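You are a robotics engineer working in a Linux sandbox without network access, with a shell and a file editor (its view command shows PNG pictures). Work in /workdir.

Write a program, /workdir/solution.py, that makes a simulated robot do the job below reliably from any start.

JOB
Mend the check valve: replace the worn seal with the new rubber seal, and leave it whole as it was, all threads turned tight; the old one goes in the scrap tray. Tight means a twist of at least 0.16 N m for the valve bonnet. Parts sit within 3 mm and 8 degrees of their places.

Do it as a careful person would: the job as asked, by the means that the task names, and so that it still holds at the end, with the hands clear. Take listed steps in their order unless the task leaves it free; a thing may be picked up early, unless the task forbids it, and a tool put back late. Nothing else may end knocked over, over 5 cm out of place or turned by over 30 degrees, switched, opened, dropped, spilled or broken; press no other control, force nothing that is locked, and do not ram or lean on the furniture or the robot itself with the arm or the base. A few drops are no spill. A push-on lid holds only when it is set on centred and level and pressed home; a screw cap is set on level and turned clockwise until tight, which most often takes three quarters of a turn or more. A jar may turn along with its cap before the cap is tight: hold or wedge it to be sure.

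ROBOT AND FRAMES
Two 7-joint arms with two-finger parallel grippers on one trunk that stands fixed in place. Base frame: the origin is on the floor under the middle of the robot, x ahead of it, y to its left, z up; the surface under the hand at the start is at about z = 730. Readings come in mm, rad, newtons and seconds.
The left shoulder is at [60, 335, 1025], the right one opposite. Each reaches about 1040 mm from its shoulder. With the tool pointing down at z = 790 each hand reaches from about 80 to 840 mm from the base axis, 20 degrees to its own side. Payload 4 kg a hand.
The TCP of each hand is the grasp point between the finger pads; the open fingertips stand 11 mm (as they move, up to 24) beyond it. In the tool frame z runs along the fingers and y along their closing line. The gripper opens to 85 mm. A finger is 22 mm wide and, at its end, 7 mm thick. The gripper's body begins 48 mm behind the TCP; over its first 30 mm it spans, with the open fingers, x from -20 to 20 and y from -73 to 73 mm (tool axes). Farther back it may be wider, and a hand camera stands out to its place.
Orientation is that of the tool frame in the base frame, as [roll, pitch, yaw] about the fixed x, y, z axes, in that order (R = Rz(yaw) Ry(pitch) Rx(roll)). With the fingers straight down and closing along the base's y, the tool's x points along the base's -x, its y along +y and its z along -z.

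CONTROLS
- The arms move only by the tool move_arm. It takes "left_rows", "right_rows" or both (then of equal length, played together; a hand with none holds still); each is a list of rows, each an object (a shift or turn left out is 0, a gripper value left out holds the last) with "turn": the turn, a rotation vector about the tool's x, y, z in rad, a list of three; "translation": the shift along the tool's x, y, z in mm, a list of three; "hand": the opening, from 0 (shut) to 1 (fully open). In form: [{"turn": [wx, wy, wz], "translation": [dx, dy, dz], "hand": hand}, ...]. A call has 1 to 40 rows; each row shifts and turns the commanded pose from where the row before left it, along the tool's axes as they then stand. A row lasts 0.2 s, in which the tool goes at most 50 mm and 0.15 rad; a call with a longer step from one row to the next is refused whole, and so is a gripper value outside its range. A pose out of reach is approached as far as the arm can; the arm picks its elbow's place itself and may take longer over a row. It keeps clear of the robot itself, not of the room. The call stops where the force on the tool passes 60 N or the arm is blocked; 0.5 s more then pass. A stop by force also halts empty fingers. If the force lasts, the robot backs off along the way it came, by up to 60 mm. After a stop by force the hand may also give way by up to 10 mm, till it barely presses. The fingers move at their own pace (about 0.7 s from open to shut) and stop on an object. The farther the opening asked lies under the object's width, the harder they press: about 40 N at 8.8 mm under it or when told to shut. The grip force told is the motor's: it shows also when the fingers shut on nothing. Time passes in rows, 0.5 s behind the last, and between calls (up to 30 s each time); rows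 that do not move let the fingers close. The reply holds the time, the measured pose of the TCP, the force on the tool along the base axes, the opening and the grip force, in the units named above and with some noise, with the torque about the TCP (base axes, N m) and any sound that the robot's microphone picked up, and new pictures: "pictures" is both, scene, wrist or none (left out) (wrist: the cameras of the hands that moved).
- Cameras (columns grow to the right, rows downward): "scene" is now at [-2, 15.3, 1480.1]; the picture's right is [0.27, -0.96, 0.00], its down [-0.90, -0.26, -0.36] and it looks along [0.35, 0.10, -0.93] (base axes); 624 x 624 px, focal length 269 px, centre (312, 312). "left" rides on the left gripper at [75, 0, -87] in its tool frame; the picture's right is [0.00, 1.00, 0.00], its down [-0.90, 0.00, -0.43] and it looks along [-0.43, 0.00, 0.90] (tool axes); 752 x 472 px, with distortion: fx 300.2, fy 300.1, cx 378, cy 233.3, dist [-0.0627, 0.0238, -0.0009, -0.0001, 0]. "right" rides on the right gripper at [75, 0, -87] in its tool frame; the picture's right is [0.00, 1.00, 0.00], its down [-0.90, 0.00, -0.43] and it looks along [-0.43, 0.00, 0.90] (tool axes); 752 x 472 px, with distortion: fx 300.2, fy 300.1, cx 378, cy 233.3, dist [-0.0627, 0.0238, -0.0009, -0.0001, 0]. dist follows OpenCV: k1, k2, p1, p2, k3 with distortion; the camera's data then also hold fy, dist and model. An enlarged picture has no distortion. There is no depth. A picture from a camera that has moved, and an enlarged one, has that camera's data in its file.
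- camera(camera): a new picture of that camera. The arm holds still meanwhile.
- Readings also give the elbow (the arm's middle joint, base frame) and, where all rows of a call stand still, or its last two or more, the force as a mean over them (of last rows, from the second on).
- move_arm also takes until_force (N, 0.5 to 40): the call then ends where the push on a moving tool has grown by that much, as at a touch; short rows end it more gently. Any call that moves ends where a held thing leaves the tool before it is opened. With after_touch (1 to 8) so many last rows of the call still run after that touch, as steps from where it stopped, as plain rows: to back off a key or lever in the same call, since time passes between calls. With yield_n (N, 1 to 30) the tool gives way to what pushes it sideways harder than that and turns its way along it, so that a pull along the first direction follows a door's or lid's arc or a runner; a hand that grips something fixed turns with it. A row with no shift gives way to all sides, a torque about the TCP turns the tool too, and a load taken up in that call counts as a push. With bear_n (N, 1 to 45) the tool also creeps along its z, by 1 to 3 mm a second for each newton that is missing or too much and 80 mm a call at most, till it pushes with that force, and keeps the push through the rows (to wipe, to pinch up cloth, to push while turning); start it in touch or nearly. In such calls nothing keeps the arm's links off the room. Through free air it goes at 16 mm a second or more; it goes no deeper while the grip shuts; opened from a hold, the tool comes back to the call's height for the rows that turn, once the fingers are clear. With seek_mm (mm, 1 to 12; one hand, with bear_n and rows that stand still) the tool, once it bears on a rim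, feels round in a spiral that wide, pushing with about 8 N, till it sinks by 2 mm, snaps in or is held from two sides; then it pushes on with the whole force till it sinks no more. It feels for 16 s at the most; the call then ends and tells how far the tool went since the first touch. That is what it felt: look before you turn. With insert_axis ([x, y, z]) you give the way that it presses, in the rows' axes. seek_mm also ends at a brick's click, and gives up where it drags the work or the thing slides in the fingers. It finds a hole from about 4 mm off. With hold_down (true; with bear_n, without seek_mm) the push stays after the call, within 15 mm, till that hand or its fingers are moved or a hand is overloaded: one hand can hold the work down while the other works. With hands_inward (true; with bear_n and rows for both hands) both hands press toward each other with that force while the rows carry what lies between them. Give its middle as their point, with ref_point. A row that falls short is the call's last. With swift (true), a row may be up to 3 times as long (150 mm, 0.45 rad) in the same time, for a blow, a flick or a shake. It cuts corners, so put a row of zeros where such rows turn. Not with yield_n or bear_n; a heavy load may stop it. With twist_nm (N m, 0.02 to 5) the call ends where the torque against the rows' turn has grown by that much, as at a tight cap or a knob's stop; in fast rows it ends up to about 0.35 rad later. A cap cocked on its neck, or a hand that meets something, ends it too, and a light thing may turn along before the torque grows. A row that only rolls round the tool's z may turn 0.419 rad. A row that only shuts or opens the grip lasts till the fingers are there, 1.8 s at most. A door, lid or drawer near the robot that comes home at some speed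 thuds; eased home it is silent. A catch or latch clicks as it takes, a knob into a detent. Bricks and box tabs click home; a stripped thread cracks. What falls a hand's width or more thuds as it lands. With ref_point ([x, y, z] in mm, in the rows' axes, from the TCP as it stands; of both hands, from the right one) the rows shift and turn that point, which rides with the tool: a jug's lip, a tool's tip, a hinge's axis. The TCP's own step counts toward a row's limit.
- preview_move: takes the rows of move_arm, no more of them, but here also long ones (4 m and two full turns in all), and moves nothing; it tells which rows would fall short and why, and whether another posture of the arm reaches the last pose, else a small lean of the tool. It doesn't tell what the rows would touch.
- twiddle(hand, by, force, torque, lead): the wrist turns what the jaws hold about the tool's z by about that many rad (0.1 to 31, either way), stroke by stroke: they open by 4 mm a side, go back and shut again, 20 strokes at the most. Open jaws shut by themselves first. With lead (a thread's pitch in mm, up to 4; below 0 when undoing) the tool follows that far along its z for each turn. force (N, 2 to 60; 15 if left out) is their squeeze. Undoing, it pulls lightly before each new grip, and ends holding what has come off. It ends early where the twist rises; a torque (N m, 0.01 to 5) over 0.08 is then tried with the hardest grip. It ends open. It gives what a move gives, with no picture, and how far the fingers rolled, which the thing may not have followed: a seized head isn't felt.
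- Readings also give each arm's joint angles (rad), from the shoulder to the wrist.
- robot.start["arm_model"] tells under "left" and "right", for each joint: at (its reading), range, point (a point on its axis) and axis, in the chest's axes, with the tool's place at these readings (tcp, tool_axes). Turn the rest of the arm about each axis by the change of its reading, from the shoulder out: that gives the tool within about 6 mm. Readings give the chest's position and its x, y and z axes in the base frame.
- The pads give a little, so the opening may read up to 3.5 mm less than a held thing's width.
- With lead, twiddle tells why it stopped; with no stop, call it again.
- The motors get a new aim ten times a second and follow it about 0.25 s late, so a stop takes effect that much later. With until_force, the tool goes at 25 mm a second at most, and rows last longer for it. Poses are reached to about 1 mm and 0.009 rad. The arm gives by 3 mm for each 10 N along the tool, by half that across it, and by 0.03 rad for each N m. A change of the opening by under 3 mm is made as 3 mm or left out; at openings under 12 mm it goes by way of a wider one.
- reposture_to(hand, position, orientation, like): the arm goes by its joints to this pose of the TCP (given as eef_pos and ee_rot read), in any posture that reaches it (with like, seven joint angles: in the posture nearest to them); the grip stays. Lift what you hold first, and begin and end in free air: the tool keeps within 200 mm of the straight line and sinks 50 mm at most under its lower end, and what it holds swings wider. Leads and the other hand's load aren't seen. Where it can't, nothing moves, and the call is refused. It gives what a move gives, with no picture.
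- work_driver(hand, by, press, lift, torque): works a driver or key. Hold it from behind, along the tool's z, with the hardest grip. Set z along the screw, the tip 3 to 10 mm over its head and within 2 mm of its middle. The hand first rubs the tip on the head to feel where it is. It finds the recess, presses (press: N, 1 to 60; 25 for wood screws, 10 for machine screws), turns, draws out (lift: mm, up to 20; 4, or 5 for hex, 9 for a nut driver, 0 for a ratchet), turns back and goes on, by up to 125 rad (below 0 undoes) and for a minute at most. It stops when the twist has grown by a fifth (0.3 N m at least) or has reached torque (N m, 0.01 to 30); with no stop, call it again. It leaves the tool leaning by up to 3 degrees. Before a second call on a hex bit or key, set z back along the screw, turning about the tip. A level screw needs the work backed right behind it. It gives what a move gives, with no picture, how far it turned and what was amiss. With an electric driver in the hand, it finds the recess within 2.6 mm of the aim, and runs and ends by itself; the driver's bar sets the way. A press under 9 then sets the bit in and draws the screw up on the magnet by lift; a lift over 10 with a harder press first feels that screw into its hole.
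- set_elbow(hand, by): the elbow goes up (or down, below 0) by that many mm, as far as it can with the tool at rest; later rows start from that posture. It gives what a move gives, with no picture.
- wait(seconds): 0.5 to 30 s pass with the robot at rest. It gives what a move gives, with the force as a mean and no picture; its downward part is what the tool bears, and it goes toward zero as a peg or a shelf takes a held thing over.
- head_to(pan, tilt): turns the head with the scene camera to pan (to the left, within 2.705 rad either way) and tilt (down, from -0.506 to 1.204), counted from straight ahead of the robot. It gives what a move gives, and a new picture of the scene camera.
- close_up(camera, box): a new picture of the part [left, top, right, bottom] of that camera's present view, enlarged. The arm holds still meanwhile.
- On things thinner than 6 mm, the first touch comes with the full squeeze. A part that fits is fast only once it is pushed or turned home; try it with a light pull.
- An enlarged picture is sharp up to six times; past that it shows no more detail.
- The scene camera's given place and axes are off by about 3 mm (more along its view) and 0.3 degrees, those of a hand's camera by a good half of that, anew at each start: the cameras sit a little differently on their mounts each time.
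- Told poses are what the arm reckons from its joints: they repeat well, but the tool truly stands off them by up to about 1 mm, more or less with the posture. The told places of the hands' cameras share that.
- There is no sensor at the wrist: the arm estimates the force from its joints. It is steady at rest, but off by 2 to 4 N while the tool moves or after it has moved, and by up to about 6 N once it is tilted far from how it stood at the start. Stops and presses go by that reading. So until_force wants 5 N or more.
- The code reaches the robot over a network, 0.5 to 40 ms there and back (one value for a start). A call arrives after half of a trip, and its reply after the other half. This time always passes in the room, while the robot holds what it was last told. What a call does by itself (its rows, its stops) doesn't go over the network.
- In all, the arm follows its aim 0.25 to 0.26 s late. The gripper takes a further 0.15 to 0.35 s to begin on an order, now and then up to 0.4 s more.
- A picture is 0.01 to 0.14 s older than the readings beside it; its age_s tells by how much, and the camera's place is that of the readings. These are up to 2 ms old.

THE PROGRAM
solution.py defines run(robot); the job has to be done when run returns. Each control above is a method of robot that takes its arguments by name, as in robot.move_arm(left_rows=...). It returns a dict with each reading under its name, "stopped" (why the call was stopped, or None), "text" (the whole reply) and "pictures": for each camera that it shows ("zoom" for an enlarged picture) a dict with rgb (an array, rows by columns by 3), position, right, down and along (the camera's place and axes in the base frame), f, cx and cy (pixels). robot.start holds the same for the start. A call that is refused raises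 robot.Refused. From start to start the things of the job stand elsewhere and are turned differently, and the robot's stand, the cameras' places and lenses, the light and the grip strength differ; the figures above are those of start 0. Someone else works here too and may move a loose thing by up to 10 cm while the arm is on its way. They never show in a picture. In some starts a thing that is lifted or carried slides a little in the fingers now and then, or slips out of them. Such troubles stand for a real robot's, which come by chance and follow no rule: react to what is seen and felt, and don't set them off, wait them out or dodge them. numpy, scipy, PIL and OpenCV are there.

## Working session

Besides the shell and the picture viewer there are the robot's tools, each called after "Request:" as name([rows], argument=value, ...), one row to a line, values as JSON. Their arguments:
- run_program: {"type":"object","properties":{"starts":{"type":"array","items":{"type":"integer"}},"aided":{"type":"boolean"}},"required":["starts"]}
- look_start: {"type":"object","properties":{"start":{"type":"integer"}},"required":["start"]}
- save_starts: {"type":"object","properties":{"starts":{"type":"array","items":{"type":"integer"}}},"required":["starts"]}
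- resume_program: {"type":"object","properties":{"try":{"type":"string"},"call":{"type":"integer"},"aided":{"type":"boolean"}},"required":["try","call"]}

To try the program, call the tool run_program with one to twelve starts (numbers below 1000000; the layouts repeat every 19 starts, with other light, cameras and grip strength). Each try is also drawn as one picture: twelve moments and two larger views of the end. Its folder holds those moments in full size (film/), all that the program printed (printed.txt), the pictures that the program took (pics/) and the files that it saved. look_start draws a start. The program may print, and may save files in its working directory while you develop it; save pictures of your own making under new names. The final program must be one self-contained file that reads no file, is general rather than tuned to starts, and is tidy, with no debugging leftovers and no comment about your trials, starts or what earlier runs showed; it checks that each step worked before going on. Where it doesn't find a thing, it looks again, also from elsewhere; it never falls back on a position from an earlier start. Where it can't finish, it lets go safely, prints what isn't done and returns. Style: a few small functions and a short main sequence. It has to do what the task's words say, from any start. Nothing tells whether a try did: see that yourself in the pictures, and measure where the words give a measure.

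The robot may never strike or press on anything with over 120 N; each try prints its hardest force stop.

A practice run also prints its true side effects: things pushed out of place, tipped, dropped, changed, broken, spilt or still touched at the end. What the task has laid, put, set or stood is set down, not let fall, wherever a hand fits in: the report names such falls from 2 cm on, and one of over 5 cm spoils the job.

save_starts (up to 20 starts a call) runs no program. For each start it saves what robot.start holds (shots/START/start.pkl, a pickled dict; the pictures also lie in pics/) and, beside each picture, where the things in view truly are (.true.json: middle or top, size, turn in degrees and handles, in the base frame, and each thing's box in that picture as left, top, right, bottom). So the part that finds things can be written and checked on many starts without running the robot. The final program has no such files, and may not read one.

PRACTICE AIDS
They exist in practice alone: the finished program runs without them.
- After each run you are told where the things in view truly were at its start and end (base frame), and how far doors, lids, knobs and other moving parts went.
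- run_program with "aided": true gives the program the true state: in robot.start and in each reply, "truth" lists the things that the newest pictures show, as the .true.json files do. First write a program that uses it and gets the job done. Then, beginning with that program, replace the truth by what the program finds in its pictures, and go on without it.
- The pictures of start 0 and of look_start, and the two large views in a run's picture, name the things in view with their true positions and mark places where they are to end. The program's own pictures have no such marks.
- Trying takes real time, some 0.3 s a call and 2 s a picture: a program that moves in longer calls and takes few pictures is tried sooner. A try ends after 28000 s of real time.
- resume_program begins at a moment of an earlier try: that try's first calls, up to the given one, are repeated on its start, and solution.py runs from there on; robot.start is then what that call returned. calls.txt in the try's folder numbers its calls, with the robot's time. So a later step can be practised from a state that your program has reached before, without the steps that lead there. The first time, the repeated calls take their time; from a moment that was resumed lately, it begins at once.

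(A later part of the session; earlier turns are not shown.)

```bash
cd /workdir; for s in 109 110; do echo $s; grep -B12 -A12 "Setback" runs/021_start$s/log.txt | cut -c1-200; done
```

```text
109
  [90] mv  t120.1 p[385.0, -134.3, 906.2] yaw0.00 F[-1.6, 0.0, -0.4] Tz0.03 w56.0/0.0 j7 1.76 
  [91] camera  
  [92] mv  t121.3 p[385.0, -135.0, 907.4] yaw-0.40 F[-0.3, 0.1, -0.4] Tz-0.18 w56.0/0.0 j7 1.44 
  [93] mv  t122.4 p[385.1, -134.4, 796.4] yaw-0.40 F[-2.0, 0.6, 0.7] Tz-0.05 w56.0/0.1 j7 1.24 
  [94] close_up  
      > fit new seal guess [ 385.3 -134.8  729.6] -> [ 385.5 -134.1  730.3] q1.00 col1.00
  [95] mv  t123.2 p[385.9, -135.0, 796.6] yaw-0.40 F[0.1, -1.3, 1.0] Tz-0.01 w56.0/0.0 j7 1.24 
  [96] mv {'until_force': 12} t125.5 p[385.0, -134.5, 753.6] yaw-0.40 F[0.0, -0.7, 1.2] Tz0.00 w56.0/0.1 j7 1.15 
        ~ rubber seal [309.0, -122.0, 734.0] yaw 14.0 tilt 0 [730.0, 739.0] 
  [97] mv  t126.7 p[385.5, -134.5, 753.7] yaw-0.40 F[-0.3, -0.2, -0.8] Tz-0.02 w26.7/0.0 j7 1.16 
  [98] mv  t127.8 p[385.5, -134.5, 753.7] yaw-0.40 F[-0.3, -0.2, -0.8] Tz-0.02 w26.7/0.0 j7 1.16 
  [99] mv  t129.9 p[384.6, -134.7, 912.9] yaw-0.40 F[-1.2, 1.4, -1.0] Tz-0.04 w26.7/0.1 j7 1.45 
Setback: the fingers are empty
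  [100] mv  t131.2 p[384.8, -134.6, 912.1] yaw-0.40 F[-1.7, 0.8, -1.1] Tz0.00 w56.0/0.0 j7 1.45 
  [101] mv  t132.3 p[385.9, -135.0, 907.0] yaw0.01 F[-0.5, -1.7, 1.5] Tz-0.01 w56.0/0.1 j7 1.76 
  [102] camera  
  [103] close_up  
      > fit new seal guess [ 308. -124.  730.] -> [ 308.1 -122.4  729.4] q1.00 col1.00
  [104] mv  t133.6 p[307.7, -122.1, 907.4] yaw0.00 F[-1.3, 0.6, -0.6] Tz-0.06 w56.0/0.1 j7 1.59 
  [105] camera  
  [106] mv  t134.8 p[308.1, -123.2, 907.8] yaw0.40 F[-1.2, -0.4, -0.4] Tz0.01 w56.0/0.0 j7 1.90 
  [107] mv  t136.7 p[309.5, -122.8, 797.2] yaw0.39 F[-2.3, -0.7, 0.2] Tz-0.01 w56.0/0.1 j7 1.67 
  [108] close_up  
      > fit new seal guess [ 308.1 -122.4  729.4] -> [ 308.3 -122.8  730.5] q1.00 col1.00
  [109] mv  t138.2 p[308.1, -122.6, 797.2] yaw0.39 F[-0.9, 0.3, 0.3] Tz0.05 w56.0/0.1 j7 1.66 
110
  [92] mv  t130.0 p[439.2, -113.9, 907.3] yaw0.00 F[1.1, 0.8, 0.8] Tz-0.07 w56.2/0.1 j7 1.87 
  [93] mv  t131.3 p[438.9, -113.1, 798.0] yaw0.00 F[0.7, 0.3, -0.1] Tz0.12 w56.2/0.0 j7 1.72 
  [94] close_up  
      > fit new seal guess [ 439.5 -113.6  730.2] -> [ 439.2 -113.8  731.1] q1.00 col1.00
  [95] mv  t132.2 p[439.3, -113.3, 798.4] yaw0.00 F[0.8, 0.1, -0.1] Tz0.11 w56.2/0.0 j7 1.72 
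  [96] mv {'until_force': 12} t134.5 p[439.0, -113.2, 753.9] yaw0.00 F[0.7, 1.3, -1.1] Tz0.13 w56.2/0.0 j7 1.66 
  [97] mv  t136.6 p[438.9, -113.1, 754.2] yaw0.00 F[1.0, 0.9, -0.1] Tz0.01 w27.7/14.7 j7 1.66 
        ~ rubber seal [440.0, -113.0, 734.0] yaw 115.0 tilt 0 [730.0, 739.0] rel [  1.1   0.1 -20.2]
  [98] mv  t138.1 p[438.8, -114.0, 869.4] yaw0.00 F[1.1, 1.3, -1.2] Tz0.09 w25.5/0.0 j7 1.82 stopped in row 5 (right hand): the held thing left the tool; cp is now the measured one
        ~ rubber seal [436.0, -120.0, 734.0] yaw 99.0 tilt 0 [730.0, 739.0] 
  [99] mv  t139.2 p[438.9, -114.0, 869.4] yaw0.00 F[1.1, 1.3, -1.3] Tz0.09 w25.5/0.1 j7 1.82 
  [100] mv  t140.4 p[438.6, -114.1, 912.6] yaw0.00 F[1.3, 0.9, -2.1] Tz-0.05 w25.5/0.1 j7 1.88 
Setback: the fingers are empty
  [101] mv  t141.7 p[438.6, -114.1, 912.7] yaw0.00 F[1.3, 1.0, -1.9] Tz-0.05 w55.5/0.0 j7 1.88 
  [102] mv  t142.4 p[438.8, -114.1, 907.7] yaw0.00 F[1.1, 0.6, -0.9] Tz-0.01 w55.5/0.1 j7 1.87 
  [103] camera  
  [104] close_up  
      > fit new seal guess [ 434.3 -119.7  730. ] -> [ 435.4 -119.4  730.2] q1.00 col1.00
  [105] mv  t143.4 p[435.1, -119.5, 908.5] yaw0.00 F[0.5, 0.2, -1.7] Tz-0.10 w55.5/0.1 j7 1.87 
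  [106] camera  
  [107] mv  t144.2 p[435.3, -119.5, 908.4] yaw0.00 F[0.5, 0.4, -1.8] Tz-0.10 w55.5/0.1 j7 1.87 
  [108] mv  t146.1 p[436.3, -119.4, 798.4] yaw0.00 F[1.3, 0.6, -1.0] Tz0.02 w55.5/0.1 j7 1.73 
  [109] close_up  
      > fit new seal guess [ 435.4 -119.4  730.2] -> [ 434.9 -119.7  730.9] q0.98 col1.00
  [110] mv  t146.9 p[435.3, -119.8, 798.1] yaw0.00 F[1.9, 0.5, -0.4] Tz0.04 w55.5/0.1 j7 1.72 
```

```bash
cd /workdir && wc dev/p2.py && cat dev/p2.py
```

```text
  495  3130 24606 dev/p2.py
"""Replaces the worn seal of the check valve, with the right hand and its camera.

Lengths are in mm in the base frame. A part's place is its "foot", the middle of its underside.
"""
from collections import namedtuple

import cv2
import numpy as np
from scipy.spatial.transform import Rotation

TABLE, TRAY_FLOOR, TRAVEL = 730.0, 734.0, 908.0
TIGHT, LOOSE, PITCH = 786.0, 793.0, 2.3  # the bonnet's foot at both ends of its thread
STROKE = 4 * np.pi / 3
LOOKOUTS = np.array([[430, -50, 1080], [330, -50, 1080], [430, -260, 1080], [430, 110, 1080], [520, -50, 1080]], float)
SHOULDERS = {"left": np.array([60.0, 335.0]), "right": np.array([60.0, -335.0])}
UPRIGHT_REACH = 680.0
UP = np.array([0.0, 0.0, 1.0])
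CELL = 2.0
GRID = np.stack(np.meshgrid(np.arange(120, 760, CELL), np.arange(-560, 480, CELL), 0.0, indexing="ij"), -1)[:, :, 0]

# walls: (radius, below 0 for a bore; lower edge; upper edge; sides) of the outlines that are fitted.
# bands: (colour, inner radius, outer radius, height) of the rings of colour that are searched for.
# seat: its foot's height in the valve. opening, squeeze: what the jaws are asked for, to go round it and to hold it.
# grip: the TCP's height over its foot. clear: its foot's height that passes over the valve.
Part = namedtuple("Part", "name walls bands seat opening squeeze grip clear", defaults=[None] * 5)
RING = ((21.0, 0.9, 8.1, 60),)
HEXAGON = ((21.35, 81, 81, 6), (-16.4, 81, 81, 60))
NEW = Part("new seal", RING, (("red", 16, 20, 9), ("not red", 0, 9, 5), ("not red", 27, 32, 5)), 798, 56, 27, 24.5, 850)
WORN = Part("worn seal", RING, (("grey", 16, 20, 9), ("not grey", 0, 9, 5), ("not grey", 27, 32, 5)), 798, 56, 24, 24, 849)
DISC = Part("disc", ((19.0, 0.6, 8.4, 60),), (("grey", 13, 18, 9), ("grey", 0, 10, 20), ("table", 25, 33, 0)), 807, 52, 28, 24.5, 852)
BONNET = Part("bonnet", HEXAGON, (("brass", 17, 21, 81), ("not brass", 35, 43, 81), ("not table", 0, 27, 0),
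                                  ("table", 34, 42, 0)), LOOSE, 85, 45, 45, 864)
VALVE = Part("valve", HEXAGON, BONNET.bands[:2] + (("grey", 34, 43, -48), ("table", 49, 57, -56)))
TRAY = Part("tray", (), (("yellow", 0, 60, 15), ("not yellow", 88, 96, 15)))


class Setback(Exception):
    """A step did not turn out as it should."""


def at(place, z):
    return np.array([place[0], place[1], z], float)


def apart(a, b):
    return np.linalg.norm((a - b)[..., :2], axis=-1)


def heading(angle):
    return np.stack([np.cos(angle), np.sin(angle), 0 * angle], -1)


# ---------------------------------------------------------------- seeing

class Shot:
    """A picture that is read at points of the base frame."""

    def __init__(self, picture, shift):
        self.picture, self.eye = picture, np.asarray(picture["position"]) + shift
        self.rgb = cv2.GaussianBlur(np.float32(picture["rgb"]), (0, 0), 0.8)

    def pixels(self, points):
        camera, ray = self.picture, points - self.eye
        depth = np.maximum(ray @ camera["along"], 1.0)
        x, y = ray @ camera["right"] / depth, ray @ camera["down"] / depth
        k1, k2, p1, p2, k3 = camera.get("dist", np.zeros(5))
        r2 = x * x + y * y
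        gain = 1 + r2 * (k1 + r2 * (k2 + r2 * k3))
        u = camera["cx"] + camera["f"] * (x * gain + 2 * p1 * x * y + p2 * (r2 + 2 * x * x))
        v = camera["cy"] + camera.get("fy", camera["f"]) * (y * gain + p1 * (r2 + 2 * y * y) + 2 * p2 * x * y)
        return np.float32(u), np.float32(v)

    def read(self, points):
        return cv2.remap(self.rgb, *self.pixels(points), cv2.INTER_LINEAR, borderValue=[np.nan] * 3)

    def shows(self, colour, points):
        r, g, b = np.moveaxis(self.read(points), -1, 0)
        total = r + g + b + 10
        red, yellow = (r - g) / total, (g - b) / total
        mask = {"table": (red < -0.012) & (yellow - red > 0.035) & (yellow < 0.11) & (total > 130),
                "red": (red > 0.2) & (yellow < 0.1),
                "brass": (yellow > 0.09) & (red < 0.2),
                "yellow": (yellow > 0.2) & (red > 0) & (red < 0.25) & (total > 150),
                "grey": (red > -0.025) & (red < 0.08) & (abs(yellow) < 0.09)}[colour.split()[-1]]
        return ~mask if colour.startswith("not") else mask

    def share(self, band, foot):
        colour, inner, outer, height = band
        ring = np.linspace(inner, outer, 5)[:, None, None] * heading(np.arange(0, 2 * np.pi, 0.1))
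        return self.shows(colour, foot + UP * height + ring).mean()

    def contrast(self, points, across):
        a, b = np.log(self.read(points + across) + 25), np.log(self.read(points - across) + 25)
        return np.nan_to_num(np.linalg.norm(a - b, axis=-1))


def guesses(shot, part, z, last):
    """The few places at height z whose colours are most like the part's; those near its last place are preferred."""
    score = np.ones(GRID.shape[:2]) if last is None else np.clip(1.6 - apart(GRID, last) / 200, 0.6, 1)
    for colour, inner, outer, height in part.bands:
        span = np.arange(-(outer // CELL), outer // CELL + 1) * CELL
        band = np.float32(abs(np.hypot(span, span[:, None]) - (inner + outer) / 2) <= (outer - inner) / 2)
        score *= cv2.filter2D(np.float32(shot.shows(colour, GRID + UP * (z + height))), -1, band / band.sum())
    for _ in range(3):
        if score.max() < (0.15 if part.walls else 0.5):
            return
        near = apart(GRID, GRID.reshape(-1, 3)[score.argmax()]) < 35
        yield at(GRID[near & (score > 0.9 * score.max())].mean(0), z)
        score[near] = 0


def outline(part, foot, turn, eye):
    """Points and outward normals of the part's silhouette."""
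    angle = (np.arange(60) + 0.5) * np.pi / 30
    points, normals = [], []
    for radius, low, high, sides in part.walls:
        flat = np.round(angle * 3 / np.pi) * np.pi / 3 if sides == 6 else angle
        rim = foot + heading(angle + turn) * (abs(radius) / np.cos(angle - flat))[:, None]
        normals.append(np.sign(radius) * heading(flat + turn))
        points.append(rim + UP * np.where(((eye - rim) * normals[-1]).sum(1) > 0, low, high)[:, None])
    return np.concatenate(points), np.concatenate(normals)


def slide_outline(shot, part, foot, reach):
    """The foot within reach, and the turn, at which the outline meets the most edges."""
    span = np.arange(-reach, reach + 0.1, 0.7)
    shifts = np.stack(np.meshgrid(span, span, 0.0), -1).reshape(-1, 1, 3)
    trials = []
    for turn in np.arange(0, np.pi / 3, 0.13) if part.walls is HEXAGON else [0.0]:
        points, normals = outline(part, foot, turn, shot.eye)
        score = np.tanh(shot.contrast(points + shifts, 0.7 * normals) / 0.3).mean(1)
        trials.append((score.max(), turn, score.argmax()))
    _, turn, best = max(trials)
    return foot + shifts[best, 0], turn


def fit_outline(shot, part, foot, reach):
    """The foot in all three axes from the edges near the outline, and the share of the outline that agrees."""
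    foot, turn = slide_outline(shot, part, foot, reach)
    for window in (1.5, 1.5, 1.2, 0.8, 0.6, 0.6):
        points, normals = outline(part, foot, turn, shot.eye)
        steps = np.linspace(-window, window, 41)
        strength = shot.contrast(points[:, None] + steps[:, None] * normals[:, None], 0.2 * normals[:, None])
        edge, ray = steps[strength.argmax(1)], points - shot.eye
        seen = (strength.max(1) > 0.06) & (abs(edge) < window)
        model = np.c_[normals[:, :2], -(normals * ray).sum(1) / ray[:, 2], np.cross(points - foot, normals)[:, 2] / 20]
        change = np.zeros(4)
        for scale in (window, window / 2, 0.2, 0.2):
            weighted = model.T * seen / (1 + ((edge - model @ change) / scale) ** 2) ** 2
            change = np.linalg.solve(weighted @ model + 0.005 * np.eye(4), weighted @ edge)
        foot, turn = foot + change[:3], turn + change[3] / 20
    return foot, np.mean(seen & (abs(edge - model @ change) < 0.3))


def room(shot, ignore=False):
    """For each cell of GRID, how far it is to the next thing that is not seen as bare table."""
    bare = cv2.medianBlur(np.uint8(shot.shows("table", GRID + UP * TABLE) | ignore), 3)
    return cv2.distanceTransform(bare, cv2.DIST_L2, 5) * CELL


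# ---------------------------------------------------------------- moving

class Hand:
    """One arm, with its fingers pointing down; yaw is its turn about the vertical, 0 when it closes along y."""

    def __init__(self, robot, side):
        self.robot, self.side, self.yaw, self.loaded = robot, side, 0.0, False
        self.aim, self.axes, self.camera_shift = np.zeros(3), np.eye(3), np.zeros(3)
        self.note(robot.start)

    def note(self, reply, trust=1.0):
        """Takes in the readings and draws the tracked commanded pose toward them."""
        self.pos = np.array(reply[self.side + "_eef_pos"], float)
        self.rot = Rotation.from_euler("xyz", reply[self.side + "_ee_rot"]).as_matrix()
        self.width, self.force = reply[self.side + "_width"], reply[self.side + "_finger_force"]
        self.aim = self.aim + trust * (self.pos - self.aim)
        lag = Rotation.from_matrix(self.axes.T @ self.rot).as_rotvec()
        self.axes = self.axes @ Rotation.from_rotvec(trust * lag).as_matrix()
        yaw = np.arctan2(-self.rot[1, 0] - self.rot[0, 1], self.rot[1, 1] - self.rot[0, 0])
        self.yaw += (yaw - self.yaw + np.pi) % (2 * np.pi) - np.pi
        return reply["stopped"] or ""

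    def play(self, rows, **options):
        reply = self.robot.move_arm(**{self.side + "_rows": rows}, **options)
        for row in rows:
            self.aim = self.aim + self.axes @ row.get("translation", np.zeros(3))
            self.axes = self.axes @ Rotation.from_rotvec(row.get("turn", np.zeros(3))).as_matrix()
        return self.note(reply, 1.0 if reply["stopped"] or "bear_n" in options else 0.0 if options else 0.2)

    def rows_to(self, point, yaw, step):
        """A straight path; beyond the upright hand's reach the fingers lean outward."""
        out = point[:2] - SHOULDERS[self.side]
        lean = max(0.0, 1 - UPRIGHT_REACH / np.linalg.norm(out)) * np.array([out[1], -out[0], 0]) / 310
        axes = (Rotation.from_rotvec(lean) * Rotation.from_euler("yz", [np.pi, yaw])).as_matrix()
        turn, shift = Rotation.from_matrix(self.axes.T @ axes).as_rotvec(), self.axes.T @ (point - self.aim)
        count = int(np.ceil(max(np.linalg.norm(shift) / step, np.linalg.norm(turn) / 0.14, 1)))
        return [{"translation": Rotation.from_rotvec(-turn * i / count).apply(shift / count).tolist(),
                 "turn": (turn / count).tolist()} for i in range(count)]

    def go(self, point, yaw=None, step=40.0, touch=None):
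        """Moves the TCP to the point. With touch (N) it may stop on the way, and tells whether it did."""
        yaw = self.yaw if yaw is None else yaw
        while abs(yaw - self.yaw) > 1.2:
            self.roll(np.clip(yaw - self.yaw, -STROKE, STROKE))
        for _ in range(4):
            rows = self.rows_to(point, yaw, step)
            stop = self.play(rows[:40], **({"until_force": touch} if touch else {}))
            self.check_load()
            if "left the tool" in stop or (len(rows) > 40 and not stop):
                continue
            short = bool(stop) or np.linalg.norm(self.pos - point) > 3.5
            if touch or not short:
                return short
            if stop:
                break
            self.aim = self.pos
        raise Setback("the hand was held up on its way")

    def roll(self, by, lead=0.0, **options):
        """Turns anticlockwise about the fingers' axis, rising by lead for each turn."""
        count = int(np.ceil(abs(by) / 0.41))
        self.yaw += by / 2
        row = {"turn": [0, 0, -by / count], "translation": [0, 0, -lead * by / count / (2 * np.pi)]}
        return self.play([row] * count, **options)

    def open(self, width):
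        self.loaded = False
        if abs(self.width - width) > 2:
            self.play([{"hand": width / 85}])

    def hold(self, width):
        self.play([{"hand": width / 85}])
        self.loaded = True
        self.check_load()

    def check_load(self):
        if self.loaded and self.force < 2:
            self.play([{}] * 3)
            self.loaded = self.force >= 2
            if not self.loaded:
                raise Setback("the fingers are empty")

    def look(self):
        picture = self.robot.camera(camera=self.side)["pictures"][self.side]
        return Shot(picture, self.rot @ self.camera_shift)

    def look_closely(self, point, radius):
        x, y, z = self.rot.T @ (point - self.pos) - [75, 0, -87]
        scale = 300 / max(0.903 * z - 0.43 * x, 1.0)
        half = np.clip(radius * scale, 40, 230)
        u = np.clip(378 + scale * y, half, 752 - half)
        v = np.clip(233 - scale * (0.903 * x + 0.43 * z), half, 472 - half)
        reply = self.robot.close_up(camera=self.side, box=[int(u - half), int(v - half), int(u + half), int(v + half)])
        return Shot(reply["pictures"]["zoom"], self.rot @ self.camera_shift)


# ---------------------------------------------------------------- the job

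class Job:
    def __init__(self, robot):
        self.robot, self.hand = robot, Hand(robot, "right")
        self.axis, self.places = None, {}

    def in_valve(self, foot):
        return self.axis is not None and apart(foot, self.axis) < 20 and foot[2] > TIGHT - 10

    def measure(self, part, guess, reach=8):
        """The part's foot from a close-up of the guess, or None where it is not there."""
        shot = self.hand.look_closely(guess + UP * part.walls[0][2], 30 + reach)
        foot, agreement = fit_outline(shot, part, guess, reach)
        there = agreement > 0.45 and shot.share(part.bands[0], foot) > 0.5 and abs(foot[2] - guess[2]) < 12
        return foot if there else None

    def sight(self, part):
        """The part's foot from the present view, or None."""
        shot = self.hand.look()
        for guess in guesses(shot, part, TIGHT if part is VALVE else TABLE, self.places.get(part)):
            foot = self.measure(part, guess, 12) if part.walls else guess
            if foot is not None:
                return foot
        return None

    def find(self, part):
        """Looks for the part where it was last known to be, and then from the lookouts."""
        last = self.places.get(part)
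        for view in ([] if last is None else [at(last, TRAVEL)]) + list(LOOKOUTS):
            self.hand.go(view, 0.0)
            foot = self.measure(part, last) if view[2] == TRAVEL and self.in_valve(last) else None
            foot = self.sight(part) if foot is None else foot
            if foot is not None:
                self.places[part] = foot
                return foot
        raise Setback(f"the {part.name} is not to be seen")

    def get_ready(self):
        """Moves the left hand aside and gives the right wrist room to turn clockwise."""
        Hand(self.robot, "left").go(np.array([300.0, 540.0, 1120.0]), 0.0)
        if self.robot.start["right_joint angles"][6] < 1:
            self.hand.note(self.robot.reposture_to(hand="right", position=LOOKOUTS[0].tolist(), orientation=[np.pi, 0, np.pi],
                                                   like=[0.3, 0.4, -0.5, 1.45, 0.2, 1.35, 2.3]))

    def survey(self):
        """Finds the valve's axis from three sides, which also shows how far off the camera's told place is."""
        hand, feet, turns = self.hand, [], []
        hand.camera_shift = np.zeros(3)
        guess = self.find(VALVE)
        for yaw in (0.0, -STROKE / 2, -STROKE):
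            hand.go(at(guess, TRAVEL), yaw)
            feet.append(self.measure(VALVE, at(guess, TIGHT), 10))
            turns.append(hand.rot)
        if any(foot is None for foot in feet):
            raise Setback("the bonnet is not seen from all sides")
        axis = at(np.mean(feet, 0), TIGHT)
        shifts = np.array([turn.T @ (axis - foot) for foot, turn in zip(feet, turns)])
        if shifts.std(0).max() > 1.5:
            raise Setback("the views of the bonnet disagree")
        self.axis, hand.camera_shift = axis, shifts.mean(0)
        self.places.update({part: at(axis, part.seat) for part in (BONNET, DISC, WORN)})

    def unscrew(self):
        """Turns the bonnet anticlockwise till a light pull lifts it."""
        hand, z = self.hand, TIGHT + BONNET.grip
        for stroke in range(9):
            hand.open(72)
            hand.go(at(self.axis, z), -STROKE)
            hand.hold(BONNET.squeeze)
            hand.roll(STROKE, lead=PITCH)
            z = min(z + PITCH * STROKE / (2 * np.pi), LOOSE + BONNET.grip)
            if stroke >= 4 and not hand.go(at(self.axis, z + 9), step=4, touch=12):
                return
        raise Setback("the bonnet does not come off")

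    def grasp_yaw(self, part, foot):
        """The yaw that leaves most room round the fingers, the gripper's body and its camera."""
        free = room(self.hand.look(), ignore=apart(GRID, foot) < part.opening / 2 + 2)
        tall = [self.axis] + [self.places[other] for other in (BONNET, DISC) if other is not part]

        def merit(yaw):
            side, front = heading(np.array([yaw + np.pi / 2, yaw + np.pi]))
            fingers = [foot + sign * side * (part.opening / 2 + out) + front * along
                       for sign in (-1, 1) for out in (4, 14) for along in (-11, 0, 11)]
            cells = np.round((np.array(fingers) - GRID[0, 0])[:, :2] / CELL).astype(int)
            body = foot + np.array([side * 40, side * 73, side * -40, side * -73, front * 50, front * 85])
            gaps = [free[tuple(cells.T)].min()] + [apart(body, thing).min() - 45 for thing in tall]
            return min(12, *gaps) - 2 * abs(yaw)
        return max(np.arange(-1.6, 1.01, 0.2), key=merit)

    def take(self, part):
        hand = self.hand
        hand.open(part.opening)
        foot = self.find(part)
        if not self.in_valve(foot):
            hand.go(at(foot, TRAVEL))
            hand.go(at(foot, TRAVEL), self.grasp_yaw(part, foot))
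            hand.go(foot + UP * (part.walls[0][2] + 40 + 20 * (part is not BONNET)))
            foot = self.measure(part, foot)
            if foot is None:
                raise Setback(f"the {part.name} has moved")
        floor = min((TABLE, TRAY_FLOOR, part.seat), key=lambda z: abs(z - foot[2]))
        floor = floor if abs(floor - foot[2]) < 2.5 else foot[2]
        hand.go(at(foot, hand.aim[2]))
        if hand.go(at(foot, floor + part.grip), step=5, touch=12) and hand.pos[2] > floor + part.grip + 4:
            raise Setback(f"the fingers met something beside the {part.name}")
        hand.hold(part.squeeze)

    def lift(self, part):
        self.hand.go(at(self.hand.aim, part.clear + part.grip), step=12 if self.in_valve(self.hand.pos) else 25)

    def set_down(self, part, foot, opening):
        """Carries the part over the place, lowers it till it rests there and lets go."""
        hand = self.hand
        hand.go(at(foot, part.clear + part.grip), 0.0, step=25)
        hand.go(foot + UP * (part.grip + 32), step=25)
        hand.go(foot + UP * (part.grip - 1), step=4, touch=8)
        if hand.pos[2] > foot[2] + part.grip + 14:
            raise Setback(f"something is in the way under the {part.name}")
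        hand.open(opening)
        self.places[part] = foot
        hand.go(at(foot, TRAVEL - 30 * (part is not BONNET)))
        foot = self.measure(part, foot, 12)
        hand.go(at(hand.aim, TRAVEL))
        if foot is None:
            raise Setback(f"the {part.name} does not stand where it was set")
        self.places[part] = foot

    def park(self, part):
        """Sets the part on a free piece of the table near the valve."""
        self.lift(part)
        self.hand.go(at(self.axis - [70, 0, 0], part.clear + part.grip), 0.0, step=25)
        free = room(self.hand.look())
        usable = (free > 55) & (GRID[..., 0] > 270) & (apart(GRID, at(SHOULDERS["right"], 0)) < UPRIGHT_REACH)
        if not usable.any():
            raise Setback("no free piece of table is in view")
        merit = np.where(usable, np.minimum(free, 80) - 0.15 * apart(GRID, self.axis), -np.inf)
        self.set_down(part, at(GRID.reshape(-1, 3)[merit.argmax()], TABLE), part.opening)

    def scrap(self, part):
        self.lift(part)
        self.hand.go(at(self.places[TRAY], part.clear + part.grip), 0.0, step=25)
        tray = self.sight(TRAY)
        tray = self.find(TRAY) if tray is None else tray
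        self.set_down(part, at(tray, TRAY_FLOOR), 48)
        self.places[TRAY] = tray
        if self.hand.look().share(("yellow", 26, 30, 5), self.places[part]) < 0.6:
            raise Setback("the worn seal is not in the tray")

    def fit(self, part):
        """Centres the part over the valve as the camera sees it in the fingers, and lowers it home."""
        hand, home = self.hand, at(self.axis, part.seat)
        if not self.in_valve(hand.pos):
            self.lift(part)
            hand.go(at(home, part.clear + part.grip), 0.0, step=25)
        hand.go(at(home, part.grip + (part.seat + 14 if part is NEW else part.clear - 8)), step=5, touch=10)
        foot = self.measure(part, hand.pos - UP * part.grip, 5)
        target = home if foot is None else home + at(hand.pos - foot, 0)
        hand.go(at(target, hand.aim[2]))
        hand.go(target + UP * (part.grip - 6), step=4, touch=10)
        if hand.pos[2] > part.seat + part.grip + 12:
            raise Setback(f"the {part.name} does not go down")
        hand.open(min(part.opening, 72))
        self.places[part] = home
        hand.go(at(home, TRAVEL + 5 if part is BONNET else TRAVEL - 25))
        foot = self.measure(part, home, 3)
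        hand.go(at(home, TRAVEL + 5))
        if foot is None or apart(foot, home) > 2.5 or foot[2] > part.seat + 3:
            raise Setback(f"the {part.name} does not sit right")

    def move(self, part, put):
        """Takes the part, unless it is held already, and puts it away."""
        hand = self.hand
        try:
            if not hand.loaded:
                self.take(part)
            put(part)
        except Setback:
            if hand.loaded:
                self.lift(part)
            else:
                self.places[part] = at(hand.pos, part.seat if self.in_valve(hand.pos) else TABLE)
                hand.go(at(hand.pos, TRAVEL + 5), step=20)
            raise

    def screw(self):
        """Runs the bonnet down its thread, tightens it and checks its height."""
        hand, z = self.hand, LOOSE + BONNET.grip - 1
        for stroke in range(4):
            hand.open(72)
            hand.go(at(self.axis, z), 0.0)
            hand.hold(BONNET.squeeze)
            z -= PITCH * STROKE / (2 * np.pi)
            if hand.roll(-STROKE, twist_nm=0.35, **({"lead": PITCH} if stroke else {"bear_n": 6})):
                break
        hand.open(72)
        hand.go(at(self.axis, TIGHT + BONNET.grip + 1), -1.5)
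        stop = hand.note(self.robot.twiddle(hand="right", by=6.0, force=40, torque=0.38, lead=PITCH))
        hand.open(85)
        hand.go(at(self.axis, TRAVEL), step=25)
        foot = self.measure(BONNET, self.axis, 3)
        if "torque asked for" not in stop or foot is None or foot[2] > TIGHT + 1.5:
            raise Setback("the bonnet is not tight")

    def withdraw(self):
        self.hand.go(at(self.hand.pos, TRAVEL + 5))
        self.hand.go(LOOKOUTS[0], 0.0)


def insist(robot, step, *arguments):
    """Tries a step till it works, five times at most."""
    for _ in range(5):
        try:
            step(*arguments)
            return True
        except (Setback, robot.Refused) as setback:
            print("Setback:", setback)
    return False


def run(robot):
    job = Job(robot)
    steps = [("get the arms ready", job.get_ready),
             ("find the new seal", job.find, NEW),
             ("find the scrap tray", job.find, TRAY),
             ("find the valve", job.survey),
             ("unscrew the bonnet", job.unscrew),
             ("set the bonnet aside", job.move, BONNET, job.park),
             ("set the disc and its spring aside", job.move, DISC, job.park),
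             ("put the worn seal in the scrap tray", job.move, WORN, job.scrap),
             ("fit the new seal", job.move, NEW, job.fit),
             ("put the disc and its spring back", job.move, DISC, job.fit),
             ("put the bonnet back", job.move, BONNET, job.fit),
             ("tighten the bonnet", job.screw)]
    while steps and insist(robot, *steps[0][1:]):
        steps.pop(0)
    insist(robot, job.withdraw)
    print("Not done: " + "; ".join(step[0] for step in steps) if steps else "The valve is mended.")
```

```bash
cd /workdir && cat dev/spy2.py; cat dev/data.py dev/cam.py; ls runs | tail -30
```

```text
import builtins as _b, json as _json
_LOG = []
def print(*a):
    _LOG.append(" ".join(str(x) for x in a))
    if not _LOG[-1].startswith(("  ", "==")): _b.print("t%.0f" % SPY.t, *a)

class Spy:
    """Development only: logs every call and what truly moved."""
    def __init__(self, robot):
        self._r, self.start, self.Refused = robot, robot.start, robot.Refused
        self.T, self.n, self.shown, self.t = {}, 0, {}, 0
    def __getattr__(self, name):
        f = getattr(self._r, name)
        def call(**kw):
            r = f(**kw); self.n += 1; self.t = r.get("time", self.t)
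            if name == "preview_move": return r
            opts = {k: v for k, v in kw.items() if not k.endswith("rows") and k not in ("camera", "hand", "like", "box")}
            line = "  [%d] %s %s" % (self.n, name.replace("move_arm", "mv"), opts or "")
            if "right_eef_pos" in r and name not in ("camera", "close_up"):
                yaw = (r["right_ee_rot"][2]) % (2 * np.pi) - np.pi
                line += " t%.1f p%s yaw%.2f F%s Tz%.2f w%.1f/%.1f j7 %.2f" % (r["time"], r["right_eef_pos"], yaw, r["right_force"], r["right_wrist_torque"][2], r["right_width"], r["right_finger_force"], r["right_joint angles"][6])
            extra = [l for l in r["text"].split("\n") if not l.startswith(("left", "right", "time", "chest", "head"))]
            print(line, " | ".join(extra)[:230].replace("the commanded pose", "cp") if name not in ("camera", "close_up") else "")
            for t in r.get("truth", []) or []:
                self.T[t["name"]] = t
                if "centre" not in t or not any(k in t["name"] for k in ("seal", "valve", "tray")): continue
                key = (tuple(t["centre"]), t["tilt"], t["yaw"] if "bonnet" in t["name"] else 0)
                if self.shown.get(t["name"]) != key:
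                    self.shown[t["name"]] = key
                    rel = ""
                    if "right_eef_pos" in r:
                        d = np.array(t["centre"]) - r["right_eef_pos"]
                        if np.linalg.norm(d) < 45: rel = "rel %s" % d.round(1)
                    print("        ~", t["name"], t["centre"], "yaw", t["yaw"], "tilt", t["tilt"], t["foot_top_z"], rel)
            return r
        return call

_fit = fit_outline
def fit_outline(shot, part, foot, reach):
    f, q = _fit(shot, part, foot, reach)
    print("      > fit", part.name, "guess", foot.round(1), "->", f.round(1), "q%.2f col%.2f" % (q, shot.share(part.bands[0], f)))
    return f, q

_insist = insist
def insist(robot, step, *arguments):
    print("==", step.__name__, *[getattr(a, "name", getattr(a, "__name__", "")) for a in arguments])
    return _insist(robot, step, *arguments)

_run = run
def run(robot):
    global SPY
    SPY = Spy(robot)
    try:
        _run(SPY)
    finally:
        open("log.txt", "w").write("\n".join(_LOG) + "\n")
import glob, re, json, os, numpy as np
from cam import load
def dataset(pattern):
    out = []
    for d in sorted(glob.glob(pattern)):
        files = sorted(f for f in glob.glob(d + "/pics/*.png") if not os.path.basename(f).startswith("000"))
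        T, k, pend, stage, pos = {}, 0, None, "", None
        for line in list(open(d + "/printed.txt")) + ["  [0] end"]:
            m = re.match(r"\s+~ (.+?) (\[.*?\]) yaw (\S+) tilt (\S+) (\[.*?\])", line)
            if m:
                T[m[1]] = dict(c=np.array(json.loads(m[2])), yaw=float(m[3]), tilt=float(m[4]), z=json.loads(m[5])); continue
            if line.startswith("=="): 
                if pend: out.append(dict(pend, T=dict(T))); pend = None
                stage = line.strip("= \n"); continue
            m = re.match(r"\s+\[(\d+)\] (\w+)", line)
            if not m: continue
            if pend: out.append(dict(pend, T=dict(T))); pend = None
            p = re.search(r" p(\[.*?\]) yaw(\S+)", line)
            if p: pos, yaw = np.array(json.loads(p[1])), float(p[2])
            if m[2] in ("camera", "close_up") and k < len(files):
                pend = dict(file=files[k], kind=m[2], stage=stage, run=os.path.basename(d), tcp=pos, yaw=yaw, k=k); k += 1
    return out
if __name__ == "__main__":
    D = dataset("/workdir/runs/01[78]_start*")
    print(len(D))
    for e in D:
        assert (e["kind"] == "camera") == ("right" in e["file"]), e["file"]
    import collections
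    print(collections.Counter((e["stage"], e["kind"]) for e in D))
import json, numpy as np, cv2
from PIL import Image
def load(path):
    c = json.load(open(path.replace(".png", ".json")))
    for k in ("position", "right", "down", "along", "dist"):
        if k in c: c[k] = np.array(c[k], float)
    c["rgb"] = np.array(Image.open(path).convert("RGB"))
    return c
def proj(c, P):
    d = np.asarray(P, float) - c["position"]
    z = d @ c["along"]; x = d @ c["right"] / z; y = d @ c["down"] / z
    if "dist" in c:
        k1, k2, p1, p2, k3 = c["dist"]; r2 = x*x + y*y; g = 1 + r2*(k1 + r2*(k2 + r2*k3))
        x, y = x*g + 2*p1*x*y + p2*(r2 + 2*x*x), y*g + p1*(r2 + 2*y*y) + 2*p2*x*y
    return np.stack([c["cx"] + c["f"]*x, c["cy"] + c.get("fy", c["f"])*y], -1)
def top(c, xy, z, half, res):
    g = np.arange(-half, half + 1e-6, res)
    Y, X = np.meshgrid(g + xy[1], g + xy[0])
    uv = proj(c, np.stack([X, Y, np.full_like(X, z)], -1)).astype(np.float32)
    return cv2.remap(c["rgb"], uv[..., 0], uv[..., 1], cv2.INTER_LINEAR)
def side(c, xy, z0, z1, half, res):
    Y, Z = np.meshgrid(np.arange(-half, half + 1e-6, res) + xy[1], np.arange(z1, z0, -res))
    uv = proj(c, np.stack([np.full_like(Y, xy[0]), Y, Z], -1)).astype(np.float32)
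    return cv2.remap(c["rgb"], uv[..., 0], uv[..., 1], cv2.INTER_LINEAR)
def rings(im, half, res, radii):
    im = im.copy(); c = int(round(half/res))
    for r in radii: cv2.circle(im, (c*16, c*16), int(r/res*16), (255, 0, 255) if r % 10 == 0 else (0, 255, 255), 1, cv2.LINE_AA, 4)
    return im
017_start0
017_start13
017_start6
018_start10
018_start11
018_start12
018_start13
018_start14
018_start16
018_start2
018_start3
018_start4
018_start5
018_start8
018_start9
020_start6
020_start7
020_start9
021_start100
021_start101
021_start102
021_start103
021_start104
021_start105
021_start106
021_start107
021_start108
021_start109
021_start110
021_start111
```

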